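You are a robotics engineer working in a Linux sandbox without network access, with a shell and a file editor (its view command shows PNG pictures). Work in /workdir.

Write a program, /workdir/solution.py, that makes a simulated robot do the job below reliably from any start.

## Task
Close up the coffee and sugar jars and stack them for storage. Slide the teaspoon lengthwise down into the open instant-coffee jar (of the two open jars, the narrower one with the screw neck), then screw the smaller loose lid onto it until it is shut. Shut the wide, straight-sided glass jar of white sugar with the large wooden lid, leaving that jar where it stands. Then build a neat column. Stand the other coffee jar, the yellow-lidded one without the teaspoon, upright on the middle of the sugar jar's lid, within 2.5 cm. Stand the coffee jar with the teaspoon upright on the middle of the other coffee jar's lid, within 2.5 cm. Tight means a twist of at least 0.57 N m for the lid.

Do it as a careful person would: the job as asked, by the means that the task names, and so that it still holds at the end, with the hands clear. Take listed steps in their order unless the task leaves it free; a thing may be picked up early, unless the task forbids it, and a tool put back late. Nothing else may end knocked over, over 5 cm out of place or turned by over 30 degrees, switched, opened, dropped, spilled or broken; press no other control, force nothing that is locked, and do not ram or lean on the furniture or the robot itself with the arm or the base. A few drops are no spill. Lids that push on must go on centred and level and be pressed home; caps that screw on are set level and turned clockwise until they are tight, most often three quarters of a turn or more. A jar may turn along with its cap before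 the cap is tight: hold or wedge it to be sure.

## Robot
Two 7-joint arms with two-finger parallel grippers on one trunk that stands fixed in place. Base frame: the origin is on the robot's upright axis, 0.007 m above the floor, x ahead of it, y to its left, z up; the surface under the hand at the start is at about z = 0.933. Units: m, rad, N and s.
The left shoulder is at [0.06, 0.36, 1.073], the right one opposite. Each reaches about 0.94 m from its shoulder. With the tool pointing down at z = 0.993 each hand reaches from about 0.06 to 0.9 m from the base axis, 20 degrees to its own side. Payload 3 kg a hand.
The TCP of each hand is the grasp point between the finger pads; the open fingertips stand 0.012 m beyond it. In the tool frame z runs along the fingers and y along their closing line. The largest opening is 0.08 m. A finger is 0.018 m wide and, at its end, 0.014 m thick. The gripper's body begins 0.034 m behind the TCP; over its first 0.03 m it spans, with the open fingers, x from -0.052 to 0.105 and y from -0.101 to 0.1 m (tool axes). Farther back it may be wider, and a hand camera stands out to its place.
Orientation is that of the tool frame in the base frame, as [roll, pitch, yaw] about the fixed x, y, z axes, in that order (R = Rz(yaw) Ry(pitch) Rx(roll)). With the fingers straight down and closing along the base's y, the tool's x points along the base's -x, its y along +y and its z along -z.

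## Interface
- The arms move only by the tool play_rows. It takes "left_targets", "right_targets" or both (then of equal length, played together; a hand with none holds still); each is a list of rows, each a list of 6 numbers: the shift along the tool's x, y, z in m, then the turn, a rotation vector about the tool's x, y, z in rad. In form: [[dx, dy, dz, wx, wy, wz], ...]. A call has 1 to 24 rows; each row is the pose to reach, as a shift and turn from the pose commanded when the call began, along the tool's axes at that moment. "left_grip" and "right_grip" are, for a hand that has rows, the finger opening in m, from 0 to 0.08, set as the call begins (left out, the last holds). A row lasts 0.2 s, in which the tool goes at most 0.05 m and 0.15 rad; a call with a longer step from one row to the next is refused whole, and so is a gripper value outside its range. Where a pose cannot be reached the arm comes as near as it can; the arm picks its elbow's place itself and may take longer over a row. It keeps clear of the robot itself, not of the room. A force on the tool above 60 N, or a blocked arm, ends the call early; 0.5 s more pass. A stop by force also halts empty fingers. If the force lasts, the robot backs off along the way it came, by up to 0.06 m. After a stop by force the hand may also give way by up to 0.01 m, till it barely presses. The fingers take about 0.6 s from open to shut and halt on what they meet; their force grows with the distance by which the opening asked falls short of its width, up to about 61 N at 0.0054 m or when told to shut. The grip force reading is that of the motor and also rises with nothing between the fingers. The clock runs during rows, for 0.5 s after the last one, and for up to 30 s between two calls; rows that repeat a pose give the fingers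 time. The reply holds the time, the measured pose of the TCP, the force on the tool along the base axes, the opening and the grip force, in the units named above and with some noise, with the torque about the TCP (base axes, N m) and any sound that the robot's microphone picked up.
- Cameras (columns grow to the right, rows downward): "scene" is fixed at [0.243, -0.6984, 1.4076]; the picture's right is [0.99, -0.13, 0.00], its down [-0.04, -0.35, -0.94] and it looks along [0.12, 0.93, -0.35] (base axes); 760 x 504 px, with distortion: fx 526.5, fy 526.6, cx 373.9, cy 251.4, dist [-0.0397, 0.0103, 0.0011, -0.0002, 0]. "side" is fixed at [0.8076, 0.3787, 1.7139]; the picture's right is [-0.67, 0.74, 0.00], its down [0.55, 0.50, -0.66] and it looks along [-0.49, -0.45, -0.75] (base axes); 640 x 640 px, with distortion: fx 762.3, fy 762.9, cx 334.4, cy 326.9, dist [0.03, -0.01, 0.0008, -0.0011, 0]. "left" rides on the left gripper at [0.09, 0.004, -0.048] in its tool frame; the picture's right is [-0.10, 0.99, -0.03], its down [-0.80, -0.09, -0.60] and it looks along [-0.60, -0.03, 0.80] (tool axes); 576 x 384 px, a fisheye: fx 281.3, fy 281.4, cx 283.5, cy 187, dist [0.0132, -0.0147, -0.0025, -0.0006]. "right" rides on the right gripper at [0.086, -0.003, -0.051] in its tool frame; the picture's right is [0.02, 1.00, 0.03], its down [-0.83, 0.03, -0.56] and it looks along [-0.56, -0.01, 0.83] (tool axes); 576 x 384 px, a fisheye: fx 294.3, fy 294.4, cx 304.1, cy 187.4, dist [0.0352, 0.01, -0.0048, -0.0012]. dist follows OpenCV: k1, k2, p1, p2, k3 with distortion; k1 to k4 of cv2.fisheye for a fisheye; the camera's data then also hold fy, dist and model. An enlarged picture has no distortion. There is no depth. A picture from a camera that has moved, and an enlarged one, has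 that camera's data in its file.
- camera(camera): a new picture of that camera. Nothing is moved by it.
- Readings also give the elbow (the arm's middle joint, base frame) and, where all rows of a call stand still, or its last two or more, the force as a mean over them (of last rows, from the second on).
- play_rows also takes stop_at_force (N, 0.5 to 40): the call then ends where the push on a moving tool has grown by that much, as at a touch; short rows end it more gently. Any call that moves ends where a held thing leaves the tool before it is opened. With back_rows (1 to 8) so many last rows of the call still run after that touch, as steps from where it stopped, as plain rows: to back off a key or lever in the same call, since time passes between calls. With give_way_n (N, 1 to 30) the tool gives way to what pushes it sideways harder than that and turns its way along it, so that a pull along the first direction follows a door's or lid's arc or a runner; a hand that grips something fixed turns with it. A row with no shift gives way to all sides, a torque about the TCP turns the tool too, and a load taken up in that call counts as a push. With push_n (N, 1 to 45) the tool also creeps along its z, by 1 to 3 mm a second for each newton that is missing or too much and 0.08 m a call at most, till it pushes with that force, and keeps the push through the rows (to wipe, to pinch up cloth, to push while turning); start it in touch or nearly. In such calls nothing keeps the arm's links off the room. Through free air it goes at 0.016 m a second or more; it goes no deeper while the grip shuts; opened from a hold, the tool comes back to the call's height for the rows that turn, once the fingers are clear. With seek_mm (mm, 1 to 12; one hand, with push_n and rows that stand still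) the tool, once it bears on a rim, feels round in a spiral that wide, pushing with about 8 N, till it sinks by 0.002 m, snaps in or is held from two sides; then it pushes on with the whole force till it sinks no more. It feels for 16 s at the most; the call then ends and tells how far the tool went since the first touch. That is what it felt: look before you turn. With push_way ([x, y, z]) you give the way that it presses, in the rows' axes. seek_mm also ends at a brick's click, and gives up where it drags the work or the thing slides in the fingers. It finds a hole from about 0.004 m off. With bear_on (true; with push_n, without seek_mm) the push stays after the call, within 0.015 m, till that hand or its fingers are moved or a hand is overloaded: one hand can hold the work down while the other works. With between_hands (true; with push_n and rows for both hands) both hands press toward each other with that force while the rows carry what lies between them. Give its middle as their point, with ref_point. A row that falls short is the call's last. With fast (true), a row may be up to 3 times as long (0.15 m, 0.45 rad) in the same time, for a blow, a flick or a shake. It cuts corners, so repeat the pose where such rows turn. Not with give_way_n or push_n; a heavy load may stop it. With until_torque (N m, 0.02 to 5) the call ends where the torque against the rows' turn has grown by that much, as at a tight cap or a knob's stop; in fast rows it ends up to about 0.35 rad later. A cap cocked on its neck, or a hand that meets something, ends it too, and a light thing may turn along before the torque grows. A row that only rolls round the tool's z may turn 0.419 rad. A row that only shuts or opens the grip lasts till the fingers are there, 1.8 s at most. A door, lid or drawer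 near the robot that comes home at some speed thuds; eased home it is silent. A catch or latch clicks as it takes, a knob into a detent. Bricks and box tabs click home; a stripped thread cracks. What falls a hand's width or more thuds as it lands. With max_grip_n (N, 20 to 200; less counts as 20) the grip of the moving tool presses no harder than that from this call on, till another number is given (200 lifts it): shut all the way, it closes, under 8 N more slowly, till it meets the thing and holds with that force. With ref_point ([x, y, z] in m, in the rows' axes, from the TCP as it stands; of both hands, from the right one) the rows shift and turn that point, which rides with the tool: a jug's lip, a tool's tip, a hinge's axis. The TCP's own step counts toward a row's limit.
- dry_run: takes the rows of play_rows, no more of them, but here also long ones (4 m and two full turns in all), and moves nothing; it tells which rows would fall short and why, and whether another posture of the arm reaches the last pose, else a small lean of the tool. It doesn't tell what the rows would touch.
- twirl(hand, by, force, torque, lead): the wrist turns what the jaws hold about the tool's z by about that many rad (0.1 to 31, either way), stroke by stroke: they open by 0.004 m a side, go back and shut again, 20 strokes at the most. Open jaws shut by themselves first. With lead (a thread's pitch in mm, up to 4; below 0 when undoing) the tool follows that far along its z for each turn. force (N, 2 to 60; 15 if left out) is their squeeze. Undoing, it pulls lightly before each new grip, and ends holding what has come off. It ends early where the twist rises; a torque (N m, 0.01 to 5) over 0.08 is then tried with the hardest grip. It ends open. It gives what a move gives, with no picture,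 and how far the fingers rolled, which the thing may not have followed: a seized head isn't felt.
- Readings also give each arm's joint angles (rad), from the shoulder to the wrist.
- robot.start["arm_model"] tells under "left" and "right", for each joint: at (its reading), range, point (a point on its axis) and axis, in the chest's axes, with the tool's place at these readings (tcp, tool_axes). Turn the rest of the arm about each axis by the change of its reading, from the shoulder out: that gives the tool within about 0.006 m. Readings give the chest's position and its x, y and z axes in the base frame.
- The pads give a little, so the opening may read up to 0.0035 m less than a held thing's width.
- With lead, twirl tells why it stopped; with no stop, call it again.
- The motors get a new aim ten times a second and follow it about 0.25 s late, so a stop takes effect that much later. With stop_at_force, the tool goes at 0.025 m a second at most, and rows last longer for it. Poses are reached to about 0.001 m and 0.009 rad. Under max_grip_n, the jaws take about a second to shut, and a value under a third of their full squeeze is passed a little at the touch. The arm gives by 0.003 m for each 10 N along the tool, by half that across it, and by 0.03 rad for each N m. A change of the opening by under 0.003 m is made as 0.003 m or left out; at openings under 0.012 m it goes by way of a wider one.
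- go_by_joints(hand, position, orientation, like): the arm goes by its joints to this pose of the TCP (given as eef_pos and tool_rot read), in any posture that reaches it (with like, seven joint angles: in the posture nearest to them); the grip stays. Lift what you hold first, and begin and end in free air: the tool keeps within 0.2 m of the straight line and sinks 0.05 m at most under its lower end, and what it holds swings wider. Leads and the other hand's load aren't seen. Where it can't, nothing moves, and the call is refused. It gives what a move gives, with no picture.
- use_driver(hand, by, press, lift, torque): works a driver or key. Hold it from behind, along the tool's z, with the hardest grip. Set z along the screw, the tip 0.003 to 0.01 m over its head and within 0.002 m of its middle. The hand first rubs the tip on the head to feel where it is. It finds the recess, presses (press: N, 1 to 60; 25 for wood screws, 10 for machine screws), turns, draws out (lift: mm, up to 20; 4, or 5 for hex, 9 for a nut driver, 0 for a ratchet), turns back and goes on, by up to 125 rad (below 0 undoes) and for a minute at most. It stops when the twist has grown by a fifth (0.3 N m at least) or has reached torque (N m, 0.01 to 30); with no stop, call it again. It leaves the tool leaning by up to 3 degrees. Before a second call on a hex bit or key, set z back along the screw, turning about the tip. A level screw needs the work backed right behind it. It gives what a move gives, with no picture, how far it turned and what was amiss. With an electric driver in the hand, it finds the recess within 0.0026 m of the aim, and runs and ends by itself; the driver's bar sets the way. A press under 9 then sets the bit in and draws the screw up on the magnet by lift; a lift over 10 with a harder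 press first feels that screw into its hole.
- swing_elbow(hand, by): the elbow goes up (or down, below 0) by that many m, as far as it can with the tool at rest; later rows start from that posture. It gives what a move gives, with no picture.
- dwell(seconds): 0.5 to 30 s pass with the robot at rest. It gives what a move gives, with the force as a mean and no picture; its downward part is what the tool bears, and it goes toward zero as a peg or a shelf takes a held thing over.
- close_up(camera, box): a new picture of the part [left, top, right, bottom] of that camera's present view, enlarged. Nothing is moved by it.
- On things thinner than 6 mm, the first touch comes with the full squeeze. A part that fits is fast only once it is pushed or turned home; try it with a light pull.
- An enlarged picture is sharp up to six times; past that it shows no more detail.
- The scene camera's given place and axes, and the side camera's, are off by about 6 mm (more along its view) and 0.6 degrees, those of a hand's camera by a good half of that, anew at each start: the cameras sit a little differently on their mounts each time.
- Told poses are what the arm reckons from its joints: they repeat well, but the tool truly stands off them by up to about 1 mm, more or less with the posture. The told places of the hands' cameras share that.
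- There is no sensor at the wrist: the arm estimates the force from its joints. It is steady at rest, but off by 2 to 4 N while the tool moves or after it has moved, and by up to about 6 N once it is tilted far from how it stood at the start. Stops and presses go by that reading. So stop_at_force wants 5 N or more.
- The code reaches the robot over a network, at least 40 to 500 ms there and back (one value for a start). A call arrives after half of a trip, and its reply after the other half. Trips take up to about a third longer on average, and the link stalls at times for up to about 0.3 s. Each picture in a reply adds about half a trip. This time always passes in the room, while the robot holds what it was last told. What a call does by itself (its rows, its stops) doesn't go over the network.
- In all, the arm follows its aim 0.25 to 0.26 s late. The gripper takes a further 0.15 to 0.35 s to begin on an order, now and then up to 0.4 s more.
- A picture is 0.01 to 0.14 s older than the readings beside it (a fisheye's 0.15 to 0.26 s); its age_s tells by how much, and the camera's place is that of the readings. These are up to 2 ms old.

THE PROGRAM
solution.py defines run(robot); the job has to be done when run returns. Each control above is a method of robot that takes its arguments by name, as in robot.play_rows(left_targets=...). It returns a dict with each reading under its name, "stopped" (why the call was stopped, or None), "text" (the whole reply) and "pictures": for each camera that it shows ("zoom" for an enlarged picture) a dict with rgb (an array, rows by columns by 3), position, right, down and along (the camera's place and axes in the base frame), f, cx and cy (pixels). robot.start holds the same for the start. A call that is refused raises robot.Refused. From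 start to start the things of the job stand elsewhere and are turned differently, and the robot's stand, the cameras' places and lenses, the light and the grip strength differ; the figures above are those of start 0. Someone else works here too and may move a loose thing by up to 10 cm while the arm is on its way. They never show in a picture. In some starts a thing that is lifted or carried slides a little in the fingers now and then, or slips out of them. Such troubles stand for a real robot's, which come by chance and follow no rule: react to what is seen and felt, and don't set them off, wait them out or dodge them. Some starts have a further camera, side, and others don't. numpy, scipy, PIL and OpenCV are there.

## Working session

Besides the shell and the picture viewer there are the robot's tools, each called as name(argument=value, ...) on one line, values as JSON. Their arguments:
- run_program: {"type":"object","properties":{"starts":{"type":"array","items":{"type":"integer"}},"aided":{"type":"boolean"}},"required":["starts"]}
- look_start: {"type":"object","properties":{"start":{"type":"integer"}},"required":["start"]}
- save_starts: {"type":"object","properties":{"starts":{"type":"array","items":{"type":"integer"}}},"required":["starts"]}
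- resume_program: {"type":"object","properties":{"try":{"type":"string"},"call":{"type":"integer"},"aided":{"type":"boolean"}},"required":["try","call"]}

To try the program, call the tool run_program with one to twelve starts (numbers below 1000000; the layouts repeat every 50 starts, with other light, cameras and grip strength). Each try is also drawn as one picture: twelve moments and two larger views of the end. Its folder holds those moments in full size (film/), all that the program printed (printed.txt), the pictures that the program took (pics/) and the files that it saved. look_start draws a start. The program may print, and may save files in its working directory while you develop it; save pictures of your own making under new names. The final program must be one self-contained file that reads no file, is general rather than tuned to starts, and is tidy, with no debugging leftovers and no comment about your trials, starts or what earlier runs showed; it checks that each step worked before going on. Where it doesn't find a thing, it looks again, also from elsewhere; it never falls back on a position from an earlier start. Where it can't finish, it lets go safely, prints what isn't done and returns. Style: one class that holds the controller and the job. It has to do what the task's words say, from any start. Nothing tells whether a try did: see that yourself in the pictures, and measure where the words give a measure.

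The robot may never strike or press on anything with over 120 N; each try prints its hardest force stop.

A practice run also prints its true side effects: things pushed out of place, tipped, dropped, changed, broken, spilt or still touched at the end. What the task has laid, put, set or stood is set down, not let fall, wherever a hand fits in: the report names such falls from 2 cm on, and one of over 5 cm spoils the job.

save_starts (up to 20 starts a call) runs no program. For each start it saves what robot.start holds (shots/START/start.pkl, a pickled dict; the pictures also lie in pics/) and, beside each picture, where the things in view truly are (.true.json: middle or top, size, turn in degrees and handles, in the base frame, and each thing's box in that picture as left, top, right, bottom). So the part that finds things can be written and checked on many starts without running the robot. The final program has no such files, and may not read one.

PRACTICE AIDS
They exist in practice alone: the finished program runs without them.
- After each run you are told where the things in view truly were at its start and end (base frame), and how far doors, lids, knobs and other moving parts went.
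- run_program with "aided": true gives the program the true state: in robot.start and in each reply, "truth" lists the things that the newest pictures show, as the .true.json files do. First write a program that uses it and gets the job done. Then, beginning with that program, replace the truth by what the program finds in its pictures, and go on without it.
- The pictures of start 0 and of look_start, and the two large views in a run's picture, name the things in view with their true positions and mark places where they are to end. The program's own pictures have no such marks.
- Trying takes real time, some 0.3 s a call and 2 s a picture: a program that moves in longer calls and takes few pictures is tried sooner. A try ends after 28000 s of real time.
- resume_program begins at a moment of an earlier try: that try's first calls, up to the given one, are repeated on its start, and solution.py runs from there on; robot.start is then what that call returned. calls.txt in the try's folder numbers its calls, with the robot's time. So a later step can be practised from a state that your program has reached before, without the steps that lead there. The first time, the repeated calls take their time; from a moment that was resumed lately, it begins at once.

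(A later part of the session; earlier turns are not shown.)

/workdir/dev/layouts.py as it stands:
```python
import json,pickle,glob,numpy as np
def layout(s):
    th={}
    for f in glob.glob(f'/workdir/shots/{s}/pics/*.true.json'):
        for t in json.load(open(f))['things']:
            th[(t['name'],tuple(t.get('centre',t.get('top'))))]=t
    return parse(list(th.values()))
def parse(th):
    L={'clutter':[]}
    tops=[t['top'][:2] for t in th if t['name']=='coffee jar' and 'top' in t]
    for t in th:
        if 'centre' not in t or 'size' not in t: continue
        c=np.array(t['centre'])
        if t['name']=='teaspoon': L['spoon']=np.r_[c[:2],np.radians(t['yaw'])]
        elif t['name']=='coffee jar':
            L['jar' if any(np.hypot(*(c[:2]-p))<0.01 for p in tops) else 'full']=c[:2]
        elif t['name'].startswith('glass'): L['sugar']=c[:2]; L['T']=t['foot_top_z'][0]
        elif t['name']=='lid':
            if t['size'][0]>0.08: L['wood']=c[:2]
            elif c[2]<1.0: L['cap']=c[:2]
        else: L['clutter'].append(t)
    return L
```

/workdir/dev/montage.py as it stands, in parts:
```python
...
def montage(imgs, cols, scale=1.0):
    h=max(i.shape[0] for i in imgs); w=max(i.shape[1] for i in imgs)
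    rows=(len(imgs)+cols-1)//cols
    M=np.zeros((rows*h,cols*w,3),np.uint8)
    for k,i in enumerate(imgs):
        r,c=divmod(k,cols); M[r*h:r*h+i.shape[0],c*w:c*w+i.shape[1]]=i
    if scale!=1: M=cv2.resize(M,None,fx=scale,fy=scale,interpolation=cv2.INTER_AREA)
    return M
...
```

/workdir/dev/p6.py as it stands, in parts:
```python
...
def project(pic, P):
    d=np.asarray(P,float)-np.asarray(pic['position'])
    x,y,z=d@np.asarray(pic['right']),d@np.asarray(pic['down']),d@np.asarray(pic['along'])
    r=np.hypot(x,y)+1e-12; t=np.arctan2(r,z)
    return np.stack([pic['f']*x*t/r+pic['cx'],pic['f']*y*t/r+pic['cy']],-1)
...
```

View /workdir/view/a.jpg

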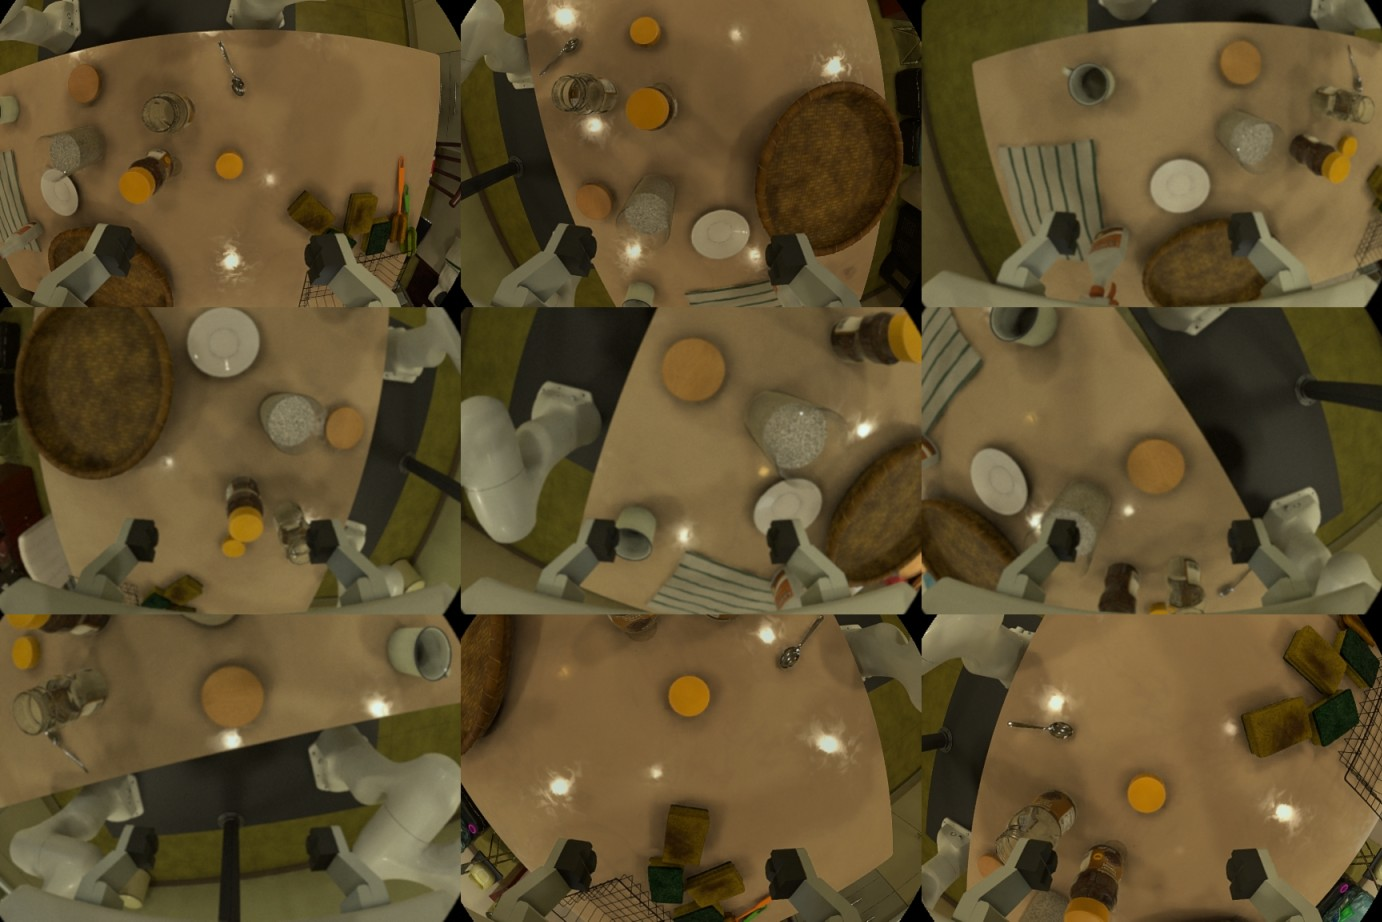

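View /workdir/view/b.jpg

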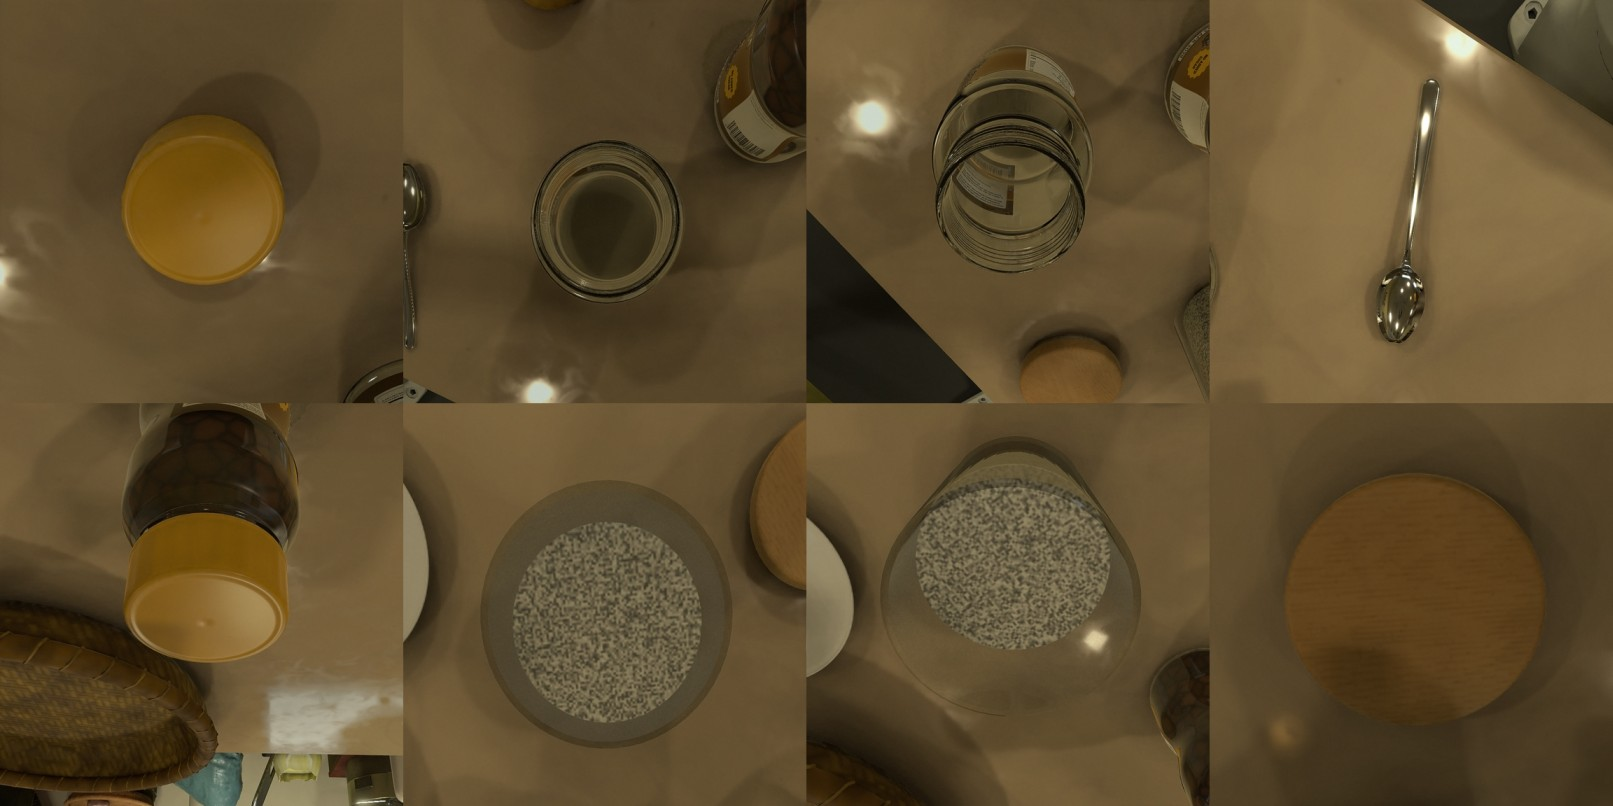

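run_program(starts=[1,3,5,9,10,11,13,18,20,24,29,35], aided=true)

```text
start 1: the program ran to its end; ended at 114 s after 75 calls; force stops 0; side effects: none; picture: runs/009_start1/film.png
truly, at the start (base frame, m): teaspoon middle [0.31, -0.087, 0.944], turned -22.0 degrees; coffee jar top [0.374, 0.085, 0.941], turned -93.0 degrees; coffee jar middle [0.374, 0.085, 1.018], turned -93.0 degrees; glass storage jar middle [0.546, -0.233, 1.019], turned -1.0 degrees; coffee jar middle [0.543, -0.032, 1.018], turned -102.0 degrees; lid middle [0.323, -0.188, 0.95], turned -93.0 degrees; lid middle [0.543, -0.032, 1.09], turned -102.0 degrees; lid middle [0.556, 0.155, 0.95], turned -95.0 degrees
truly, at the end (base frame, m): teaspoon middle [0.31, -0.087, 0.944], turned -22.0 degrees; coffee jar top [0.374, 0.085, 0.941], turned -93.0 degrees; coffee jar middle [0.374, 0.085, 1.018], turned -93.0 degrees; glass storage jar middle [0.546, -0.233, 1.019], turned -1.0 degrees; coffee jar middle [0.543, -0.032, 1.018], turned -102.0 degrees; lid middle [0.323, -0.188, 0.95], turned -93.0 degrees; lid middle [0.543, -0.032, 1.09], turned -102.0 degrees; enamel mug middle [0.293, -0.524, 0.977], turned -100.0 degrees; saucer middle [0.595, -0.407, 0.947], turned -127.0 degrees
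truly, parts that move: spray bottle trigger turns from 0 (shut) to 20 (open) degrees: -0 at the start, -0 to -0 on the way, -0 at the end
18 pictures

start 3: the program ran to its end; ended at 98 s after 70 calls; force stops 0; side effects: none; picture: runs/009_start3/film.png
truly, at the start (base frame, m): teaspoon middle [0.399, 0.013, 0.951], turned 131.0 degrees; coffee jar top [0.316, 0.193, 0.948], turned -125.0 degrees; coffee jar middle [0.316, 0.193, 1.026], turned -125.0 degrees; glass storage jar middle [0.545, -0.123, 1.026], turned 121.0 degrees; coffee jar middle [0.715, 0.198, 1.026], turned -164.0 degrees; lid middle [0.423, -0.189, 0.957], turned -89.0 degrees; lid middle [0.715, 0.198, 1.098], turned -164.0 degrees; lid middle [0.595, 0.204, 0.957], turned -81.0 degrees
truly, at the end (base frame, m): teaspoon middle [0.399, 0.013, 0.951], turned 131.0 degrees; coffee jar top [0.316, 0.193, 0.948], turned -125.0 degrees; coffee jar middle [0.316, 0.193, 1.026], turned -125.0 degrees; glass storage jar middle [0.545, -0.123, 1.026], turned 121.0 degrees; coffee jar middle [0.715, 0.198, 1.026], turned -164.0 degrees; lid middle [0.423, -0.189, 0.957], turned -89.0 degrees; lid middle [0.715, 0.198, 1.098], turned -164.0 degrees; enamel mug middle [0.495, -0.487, 0.984], turned -98.0 degrees
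18 pictures

start 5: the program ran to its end; ended at 92 s after 72 calls; force stops 0; side effects: none; picture: runs/009_start5/film.png
truly, at the start (base frame, m): teaspoon middle [0.322, 0.064, 0.949], turned -75.0 degrees; coffee jar top [0.407, 0.081, 0.946], turned 81.0 degrees; coffee jar middle [0.407, 0.081, 1.024], turned 81.0 degrees; glass storage jar middle [0.426, -0.167, 1.024], turned 22.0 degrees; coffee jar middle [0.543, -0.091, 1.024], turned -178.0 degrees; lid middle [0.289, -0.224, 0.955], turned -91.0 degrees; lid middle [0.543, -0.091, 1.096], turned -178.0 degrees; lid middle [0.519, 0.14, 0.955], turned -94.0 degrees
truly, at the end (base frame, m): teaspoon middle [0.322, 0.064, 0.949], turned -75.0 degrees; coffee jar top [0.407, 0.081, 0.946], turned 81.0 degrees; coffee jar middle [0.407, 0.081, 1.024], turned 81.0 degrees; glass storage jar middle [0.426, -0.167, 1.024], turned 22.0 degrees; coffee jar middle [0.543, -0.091, 1.024], turned -178.0 degrees; lid middle [0.289, -0.224, 0.955], turned -91.0 degrees; lid middle [0.543, -0.091, 1.096], turned -178.0 degrees; enamel mug middle [0.286, -0.548, 0.982], turned -41.0 degrees; saucer middle [0.573, -0.416, 0.952], turned -97.0 degrees
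truly, parts that move: spray bottle trigger turns from 0 (shut) to 20 (open) degrees: -0 at the start, -0 to -0 on the way, -0 at the end
18 pictures

start 9: the program ran to its end; ended at 127 s after 74 calls; force stops 0; side effects: none; picture: runs/009_start9/film.png
truly, at the start (base frame, m): teaspoon middle [0.485, 0.079, 0.953], turned 71.0 degrees; coffee jar top [0.551, 0.268, 0.95], turned -81.0 degrees; coffee jar middle [0.551, 0.268, 1.027], turned -81.0 degrees; glass storage jar middle [0.628, -0.166, 1.028], turned 96.0 degrees; coffee jar middle [0.717, 0.017, 1.027], turned -104.0 degrees; lid middle [0.507, -0.175, 0.959], turned -84.0 degrees; lid middle [0.717, 0.017, 1.099], turned -104.0 degrees
truly, at the end (base frame, m): teaspoon middle [0.485, 0.079, 0.953], turned 71.0 degrees; coffee jar top [0.551, 0.268, 0.95], turned -81.0 degrees; coffee jar middle [0.551, 0.268, 1.027], turned -81.0 degrees; glass storage jar middle [0.628, -0.166, 1.028], turned 96.0 degrees; coffee jar middle [0.717, 0.017, 1.027], turned -104.0 degrees; lid middle [0.507, -0.175, 0.959], turned -84.0 degrees; lid middle [0.717, 0.017, 1.099], turned -104.0 degrees
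18 pictures

start 10: the program ran to its end; ended at 99 s after 73 calls; force stops 0; side effects: none; picture: runs/009_start10/film.png
truly, at the start (base frame, m): teaspoon middle [0.34, 0.041, 0.937], turned 138.0 degrees; coffee jar top [0.31, 0.204, 0.934], turned 37.0 degrees; coffee jar middle [0.31, 0.204, 1.011], turned 37.0 degrees; glass storage jar middle [0.362, -0.267, 1.012], turned 98.0 degrees; coffee jar middle [0.487, -0.04, 1.011], turned 36.0 degrees; lid middle [0.249, -0.128, 0.943], turned -91.0 degrees; lid middle [0.487, -0.04, 1.083], turned 36.0 degrees; lid middle [0.446, 0.268, 0.943], turned -87.0 degrees
truly, at the end (base frame, m): teaspoon middle [0.34, 0.041, 0.937], turned 138.0 degrees; coffee jar top [0.31, 0.204, 0.934], turned 37.0 degrees; coffee jar middle [0.31, 0.204, 1.011], turned 37.0 degrees; glass storage jar middle [0.362, -0.267, 1.012], turned 98.0 degrees; coffee jar middle [0.487, -0.04, 1.011], turned 36.0 degrees; lid middle [0.249, -0.128, 0.943], turned -91.0 degrees; lid middle [0.487, -0.04, 1.083], turned 36.0 degrees; enamel mug middle [0.305, -0.537, 0.97], turned -115.0 degrees; saucer middle [0.553, -0.29, 0.94], turned -115.0 degrees
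truly, parts that move: spray bottle trigger turns from 0 (shut) to 20 (open) degrees: -0 at the start, -0 to -0 on the way, -0 at the end
18 pictures

start 11: the program ran to its end; ended at 98 s after 70 calls; force stops 0; side effects: none; picture: runs/009_start11/film.png
truly, at the start (base frame, m): teaspoon middle [0.537, -0.001, 0.946], turned -28.0 degrees; coffee jar top [0.612, 0.175, 0.943], turned -125.0 degrees; coffee jar middle [0.612, 0.175, 1.021], turned -125.0 degrees; glass storage jar middle [0.697, -0.255, 1.021], turned 123.0 degrees; coffee jar middle [0.801, 0.097, 1.021], turned -91.0 degrees; lid middle [0.597, -0.122, 0.952], turned -79.0 degrees; lid middle [0.801, 0.097, 1.093], turned -91.0 degrees
truly, at the end (base frame, m): teaspoon middle [0.537, -0.001, 0.946], turned -28.0 degrees; coffee jar top [0.612, 0.175, 0.943], turned -125.0 degrees; coffee jar middle [0.612, 0.175, 1.021], turned -125.0 degrees; glass storage jar middle [0.697, -0.255, 1.021], turned 123.0 degrees; coffee jar middle [0.801, 0.097, 1.021], turned -91.0 degrees; lid middle [0.597, -0.122, 0.952], turned -79.0 degrees; lid middle [0.801, 0.097, 1.093], turned -91.0 degrees; saucer middle [0.885, -0.272, 0.95], turned -122.0 degrees; enamel mug middle [0.721, -0.46, 0.979], turned -91.0 degrees
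truly, parts that move: spray bottle trigger turns from 0 (shut) to 20 (open) degrees: -0 at the start, -0 to -0 on the way, -0 at the end
no clear way to look
17 pictures

start 13: the program ran to its end; ended at 134 s after 75 calls; force stops 0; side effects: none; picture: runs/009_start13/film.png
truly, at the start (base frame, m): teaspoon middle [0.495, 0.128, 0.947], turned -141.0 degrees; coffee jar top [0.637, 0.04, 0.944], turned -56.0 degrees; coffee jar middle [0.637, 0.04, 1.021], turned -56.0 degrees; glass storage jar middle [0.734, -0.232, 1.022], turned 46.0 degrees; coffee jar middle [0.687, -0.084, 1.021], turned -149.0 degrees; lid middle [0.515, -0.241, 0.953], turned -88.0 degrees; lid middle [0.687, -0.084, 1.093], turned -149.0 degrees
truly, at the end (base frame, m): teaspoon middle [0.495, 0.128, 0.947], turned -141.0 degrees; coffee jar top [0.637, 0.04, 0.944], turned -56.0 degrees; coffee jar middle [0.637, 0.04, 1.021], turned -56.0 degrees; glass storage jar middle [0.734, -0.232, 1.022], turned 46.0 degrees; coffee jar middle [0.687, -0.084, 1.021], turned -149.0 degrees; lid middle [0.515, -0.241, 0.953], turned -88.0 degrees; lid middle [0.687, -0.084, 1.093], turned -149.0 degrees; enamel mug middle [0.588, -0.54, 0.98], turned -64.0 degrees; saucer middle [0.814, -0.379, 0.949], turned -86.0 degrees
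truly, parts that move: spray bottle trigger turns from 0 (shut) to 20 (open) degrees: -0 at the start, -0 to -0 on the way, -0 at the end
18 pictures

start 18: the program ran to its end; ended at 97 s after 75 calls; force stops 0; side effects: none; picture: runs/009_start18/film.png
truly, at the start (base frame, m): teaspoon middle [0.262, 0.001, 0.944], turned -8.0 degrees; coffee jar top [0.217, 0.176, 0.941], turned -81.0 degrees; coffee jar middle [0.217, 0.176, 1.018], turned -81.0 degrees; glass storage jar middle [0.416, -0.006, 1.019], turned 20.0 degrees; coffee jar middle [0.509, 0.156, 1.018], turned 95.0 degrees; lid middle [0.304, -0.104, 0.949], turned -89.0 degrees; lid middle [0.509, 0.156, 1.09], turned 95.0 degrees; lid middle [0.468, 0.3, 0.95], turned -83.0 degrees; badly stained scouring sponge middle [0.603, 0.52, 0.957]
truly, at the end (base frame, m): teaspoon middle [0.262, 0.001, 0.944], turned -8.0 degrees; coffee jar middle [0.217, 0.176, 1.018], turned -81.0 degrees; glass storage jar middle [0.416, -0.006, 1.019], turned 20.0 degrees; coffee jar middle [0.509, 0.156, 1.018], turned 95.0 degrees; lid middle [0.304, -0.104, 0.949], turned -89.0 degrees; lid middle [0.509, 0.156, 1.09], turned 95.0 degrees; enamel mug middle [0.417, -0.399, 0.977], turned -62.0 degrees; saucer middle [0.556, -0.319, 0.946], turned -46.0 degrees
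truly, parts that move: spray bottle trigger turns from 0 (shut) to 20 (open) degrees: -0 at the start, -0 to -0 on the way, -0 at the end
18 pictures

start 20: the program ran to its end; ended at 104 s after 74 calls; force stops 0; side effects: none; picture: runs/009_start20/film.png
truly, at the start (base frame, m): teaspoon middle [0.242, -0.017, 0.941], turned 61.0 degrees; coffee jar top [0.313, 0.112, 0.938], turned -84.0 degrees; coffee jar middle [0.313, 0.112, 1.016], turned -84.0 degrees; glass storage jar middle [0.343, -0.374, 1.016], turned -119.0 degrees; coffee jar middle [0.537, -0.023, 1.016], turned -6.0 degrees; lid middle [0.279, -0.161, 0.947], turned -99.0 degrees; lid middle [0.537, -0.023, 1.088], turned -6.0 degrees; spray bottle trigger middle [0.688, -0.523, 1.159], turned to -0.0 degrees (shut 0.0, open 20.0); saucer middle [0.522, -0.334, 0.944], turned -95.0 degrees
truly, at the end (base frame, m): teaspoon middle [0.242, -0.017, 0.941], turned 61.0 degrees; coffee jar top [0.313, 0.112, 0.938], turned -84.0 degrees; coffee jar middle [0.313, 0.112, 1.016], turned -84.0 degrees; glass storage jar middle [0.343, -0.374, 1.016], turned -119.0 degrees; coffee jar middle [0.537, -0.023, 1.016], turned -6.0 degrees; lid middle [0.279, -0.161, 0.947], turned -99.0 degrees; lid middle [0.537, -0.023, 1.088], turned -6.0 degrees; saucer middle [0.522, -0.334, 0.944], turned -95.0 degrees; enamel mug middle [0.314, -0.516, 0.974], turned -155.0 degrees
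truly, parts that move: spray bottle trigger turns from 0 (shut) to 20 (open) degrees: -0 at the start, -0 to -0 on the way, -0 at the end
18 pictures

start 24: the program ran to its end; ended at 112 s after 66 calls; force stops 0; side effects: none; picture: runs/009_start24/film.png
truly, at the start (base frame, m): teaspoon middle [0.482, 0.115, 0.938], turned -56.0 degrees; coffee jar top [0.613, 0.112, 0.935], turned 86.0 degrees; coffee jar middle [0.613, 0.112, 1.013], turned 86.0 degrees; glass storage jar middle [0.651, -0.115, 1.013], turned -168.0 degrees; coffee jar middle [0.791, -0.03, 1.013], turned -100.0 degrees; lid middle [0.502, -0.164, 0.944], turned -90.0 degrees; lid middle [0.791, -0.03, 1.085], turned -100.0 degrees
truly, at the end (base frame, m): teaspoon middle [0.482, 0.115, 0.938], turned -56.0 degrees; coffee jar top [0.613, 0.112, 0.935], turned 86.0 degrees; coffee jar middle [0.613, 0.112, 1.013], turned 86.0 degrees; glass storage jar middle [0.651, -0.115, 1.013], turned -168.0 degrees; coffee jar middle [0.791, -0.03, 1.013], turned -100.0 degrees; lid middle [0.502, -0.164, 0.944], turned -90.0 degrees; lid middle [0.791, -0.03, 1.085], turned -100.0 degrees; saucer middle [0.754, -0.36, 0.942], turned -96.0 degrees
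no clear way to look
no clear way to look
cap the left arm did not get there (it found no way there; nothing moved)
15 pictures

start 29: the program ran to its end; ended at 100 s after 73 calls; force stops 0; side effects: none; picture: runs/009_start29/film.png
truly, at the start (base frame, m): teaspoon middle [0.297, 0.029, 0.952], turned -8.0 degrees; coffee jar top [0.269, 0.121, 0.948], turned -54.0 degrees; coffee jar middle [0.269, 0.121, 1.026], turned -54.0 degrees; glass storage jar middle [0.498, -0.097, 1.026], turned 128.0 degrees; coffee jar middle [0.553, 0.094, 1.026], turned -45.0 degrees; lid middle [0.331, -0.099, 0.957], turned -82.0 degrees; lid middle [0.553, 0.094, 1.098], turned -45.0 degrees; lid middle [0.515, 0.287, 0.957], turned -94.0 degrees
truly, at the end (base frame, m): teaspoon middle [0.297, 0.029, 0.952], turned -8.0 degrees; coffee jar top [0.269, 0.121, 0.948], turned -54.0 degrees; coffee jar middle [0.269, 0.121, 1.026], turned -54.0 degrees; glass storage jar middle [0.498, -0.097, 1.026], turned 128.0 degrees; coffee jar middle [0.553, 0.094, 1.026], turned -45.0 degrees; lid middle [0.331, -0.099, 0.957], turned -82.0 degrees; lid middle [0.553, 0.094, 1.098], turned -45.0 degrees; enamel mug middle [0.37, -0.481, 0.984], turned -70.0 degrees; saucer middle [0.644, -0.25, 0.954], turned -58.0 degrees
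truly, parts that move: spray bottle trigger turns from 0 (shut) to 20 (open) degrees: -0 at the start, -0 to -0 on the way, -0 at the end
18 pictures

start 35: the program ran to its end; ended at 130 s after 74 calls; force stops 0; side effects: none; picture: runs/009_start35/film.png
truly, at the start (base frame, m): teaspoon middle [0.367, -0.05, 0.939], turned 47.0 degrees; coffee jar top [0.302, 0.104, 0.936], turned 145.0 degrees; coffee jar middle [0.302, 0.104, 1.013], turned 145.0 degrees; glass storage jar middle [0.337, -0.387, 1.014], turned 78.0 degrees; coffee jar middle [0.541, -0.157, 1.013], turned 34.0 degrees; lid middle [0.306, -0.224, 0.944], turned -91.0 degrees; lid middle [0.541, -0.157, 1.085], turned 34.0 degrees; lid middle [0.542, 0.132, 0.945], turned -90.0 degrees
truly, at the end (base frame, m): teaspoon middle [0.367, -0.05, 0.939], turned 47.0 degrees; coffee jar top [0.302, 0.104, 0.936], turned 145.0 degrees; coffee jar middle [0.302, 0.104, 1.013], turned 145.0 degrees; glass storage jar middle [0.337, -0.387, 1.014], turned 78.0 degrees; coffee jar middle [0.541, -0.157, 1.013], turned 34.0 degrees; lid middle [0.306, -0.224, 0.944], turned -91.0 degrees; lid middle [0.541, -0.157, 1.085], turned 34.0 degrees; saucer middle [0.526, -0.468, 0.941], turned -45.0 degrees; enamel mug middle [0.28, -0.576, 0.972], turned -51.0 degrees
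truly, parts that move: spray bottle trigger turns from 0 (shut) to 20 (open) degrees: -0 at the start, -0 to -0 on the way, -0 at the end
18 pictures
```

```bash
cd /workdir
cat > dev/data.py <<'EOF'
import glob,pickle,re,numpy as np,sys
sys.path.insert(0,'/workdir/dev')
from layouts import parse
def runs():
    for f in sorted(glob.glob('/workdir/runs/00[89]_start*/data.pkl'),key=lambda f:int(re.findall(r'start(\d+)',f)[0])):
        D=pickle.load(open(f,'rb'))
        yield int(re.findall(r'start(\d+)',f)[0]),D,D[-1]['L']
EOF
python3 - <<'EOF'
import sys; sys.path.insert(0,'/workdir/dev')
from data import *; from base import project; from montage import *
np.set_printoptions(precision=2,suppress=True,linewidth=220,sign=' ',floatmode='fixed')
ims=[]
for s,D,L in runs():
    T=L['T']
    for d in (D[1],D[3]):
        p=d['pic']; lg=np.log(cv2.GaussianBlur(p['rgb'].astype(np.float32),(0,0),1.5)+8)
        F=np.dstack([lg[...,:2].mean(2),lg[...,0]-lg[...,1],lg[...,1]-lg[...,2]])
        def at(P):
            u=project(p,P).round().astype(int).reshape(-1,2); u=u[(u>=0).all(1)&(u<[576,384]).all(1)]
            return np.median(F[u[:,1],u[:,0]],0) if len(u) else np.zeros(3)*np.nan
        g=np.stack(np.meshgrid(np.linspace(0.42,0.7,15),np.linspace(-0.2,0.3,15),[T]),-1).reshape(-1,3)
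        t=at(g)
        print(s,'tab',t,*[(k+str(at([*L[k],T+z])-t)) for k,z in(('cap',.026),('full',.166),('wood',.025),('sugar',.11)) if k in L])
    ims.append([d['pic']['rgb'][:,:,::-1] for d in D if d['tag']=='sugar'][0][60:-60,60:-60])
    ims.append([d['pic']['rgb'][:,:,::-1] for d in D if d['tag']=='spoon'][0][60:-60,60:-60])
cv2.imwrite('/workdir/view/a.jpg',montage(ims[0::2]+ims[1::2],7,0.5),[1,90])
EOF
```

```text
0 tab [ 4.68  0.18  0.69] cap[ 0.09  0.18  1.34] full[ 0.01  0.19  1.57] wood[-0.19  0.18  0.16] sugar[-0.04 -0.03 -0.41]
0 tab [ 4.82  0.10  0.56] cap[ 0.09  0.16  1.08] full[ 0.09  0.16  1.01] wood[-0.10  0.15  0.05] sugar[-0.10 -0.04 -0.33]
1 tab [ 4.46  0.16  0.42] cap[ 0.20  0.32  1.61] full[ 0.24  0.32  1.67] wood[-0.05  0.25  0.24] sugar[-0.00 -0.01 -0.12]
1 tab [ 4.68  0.19  0.37] cap[ 0.35  0.27  1.98] full[-0.01  0.28  1.88] wood[-0.01  0.26  0.42] sugar[ 0.05 -0.00 -0.14]
3 tab [ 4.89  0.13  0.49] cap[-0.08  0.28  1.53] full[ 0.14  0.25  1.08] wood[-0.23  0.24  0.31] sugar[-0.16  0.01 -0.14]
3 tab [ 4.90  0.09  0.34] cap[ 0.05  0.23  1.36] full[-1.36  0.03  0.05] wood[-0.29  0.23  0.37] sugar[-0.18  0.02 -0.13]
5 tab [ 4.76  0.11  0.47] cap[-0.06  0.11  1.28] full[ 0.07  0.10  1.28] wood[-0.11  0.10  0.21] sugar[-0.14 -0.07 -0.21]
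5 tab [ 4.72  0.24  0.71] cap[ 0.07  0.09  1.74] full[-0.19  0.11  1.57] wood[-0.34  0.13  0.49] sugar[-0.27 -0.08 -0.29]
7 tab [ 4.60  0.25  0.48] cap[ 0.23  0.17  1.22] full[ 0.11  0.19  1.67] wood[ 0.06  0.14  0.27] sugar[ 0.12 -0.14 -0.16]
7 tab [ 4.73  0.18  0.44] cap[ 0.24  0.13  1.46] full[ 0.28  0.12  1.21] wood[ 0.12  0.11  0.22] sugar[ 0.15 -0.12 -0.19]
9 tab [ 4.81  0.12  0.41] cap[ 0.24  0.13  1.30] full[ 0.20  0.13  1.75] wood[-0.14  0.14  0.54] sugar[ 0.15 -0.06 -0.05]
9 tab [ 4.82  0.19  0.22] cap[ 0.18  0.14  1.14] full[ 0.11  0.12  0.66] wood[-0.13  0.14  0.42] sugar[ 0.13 -0.05 -0.03]
10 tab [ 4.85  0.26  0.42] cap[ 0.30  0.14  0.71] full[ 0.35  0.14  0.88] wood[ 0.20  0.11  0.16] sugar[ 0.22 -0.14 -0.15]
10 tab [ 4.92  0.20  0.42] cap[ 0.32  0.11  1.02] full[ 0.23  0.11  1.08] wood[ 0.11  0.10  0.21] sugar[ 0.02 -0.12 -0.21]
11 tab [ 4.80  0.10  0.63] cap[ 0.25  0.20  0.92] full[ 0.22  0.20  1.05] wood[ 0.02  0.23  0.24] sugar[-1.09  0.02 -0.36]
11 tab [ 4.75  0.08  0.63] cap[ 0.01  0.01 -0.39] full[ 0.05  0.22  1.63] wood[-0.01  0.23  0.36] sugar[ 0.11  0.03 -0.38]
13 tab [ 4.82  0.17  0.60] cap[ 0.27  0.11  0.85] full[ 0.20  0.13  1.26] wood[ 0.03  0.12  0.15] sugar[-0.88 -0.08 -0.38]
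13 tab [ 4.64  0.17  0.57] cap[ 0.03  0.11  0.96] full[ 0.33  0.11  1.02] wood[ 0.14  0.14  0.18] sugar[ 0.19 -0.07 -0.33]
18 tab [ 4.72  0.09  0.51] cap[ 0.02  0.31  0.70] full[-0.02  0.32  0.95] wood[ 0.06  0.23 -0.06] sugar[ 0.02  0.04 -0.29]
18 tab [ 4.70  0.12  0.50] cap[ 0.16  0.31  0.79] full[ 0.15  0.32  0.86] wood[ 0.03  0.27 -0.00] sugar[ 0.05  0.04 -0.29]
20 tab [ 4.83 -0.00  0.49] cap[ 0.10  0.19  2.16] full[ 0.18  0.19  2.28] wood[-0.49  0.14  0.23] sugar[ 0.16  0.02 -0.14]
20 tab [ 4.89  0.06  0.43] cap[ 0.21  0.18  1.87] full[ 0.10  0.18  2.28] wood[-0.01  0.19  0.48] sugar[ nan  nan  nan]
24 tab [ 5.06  0.04  0.61] cap[ 0.21  0.23  0.96] full[ 0.09  0.27  1.46] wood[-0.07  0.28  0.33] sugar[-0.17  0.06 -0.26]
24 tab [ 4.72  0.07  0.48] cap[ 0.22  0.25  1.57] full[ 0.15  0.23  0.81] wood[-0.30  0.27  0.35] sugar[-0.01  0.05 -0.24]
29 tab [ 4.78  0.13  0.31] cap[ 0.24  0.20  1.01] full[ 0.16  0.21  1.15] wood[-0.02  0.20  0.26] sugar[ 0.08 -0.00 -0.11]
29 tab [ 4.92  0.03  0.38] cap[ 0.27  0.20  1.35] full[ 0.24  0.20  1.29] wood[ 0.07  0.19  0.28] sugar[-0.10  0.01 -0.10]
35 tab [ 4.79  0.07  0.61] cap[-0.00  0.18  0.65] full[ 0.05  0.18  0.62] wood[-0.14  0.15 -0.10] sugar[ nan  nan  nan]
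35 tab [ 4.92  0.14  0.69] cap[ 0.09  0.16  0.68] full[-0.07  0.18  0.79] wood[-0.29  0.18 -0.02] sugar[ nan  nan  nan]
```

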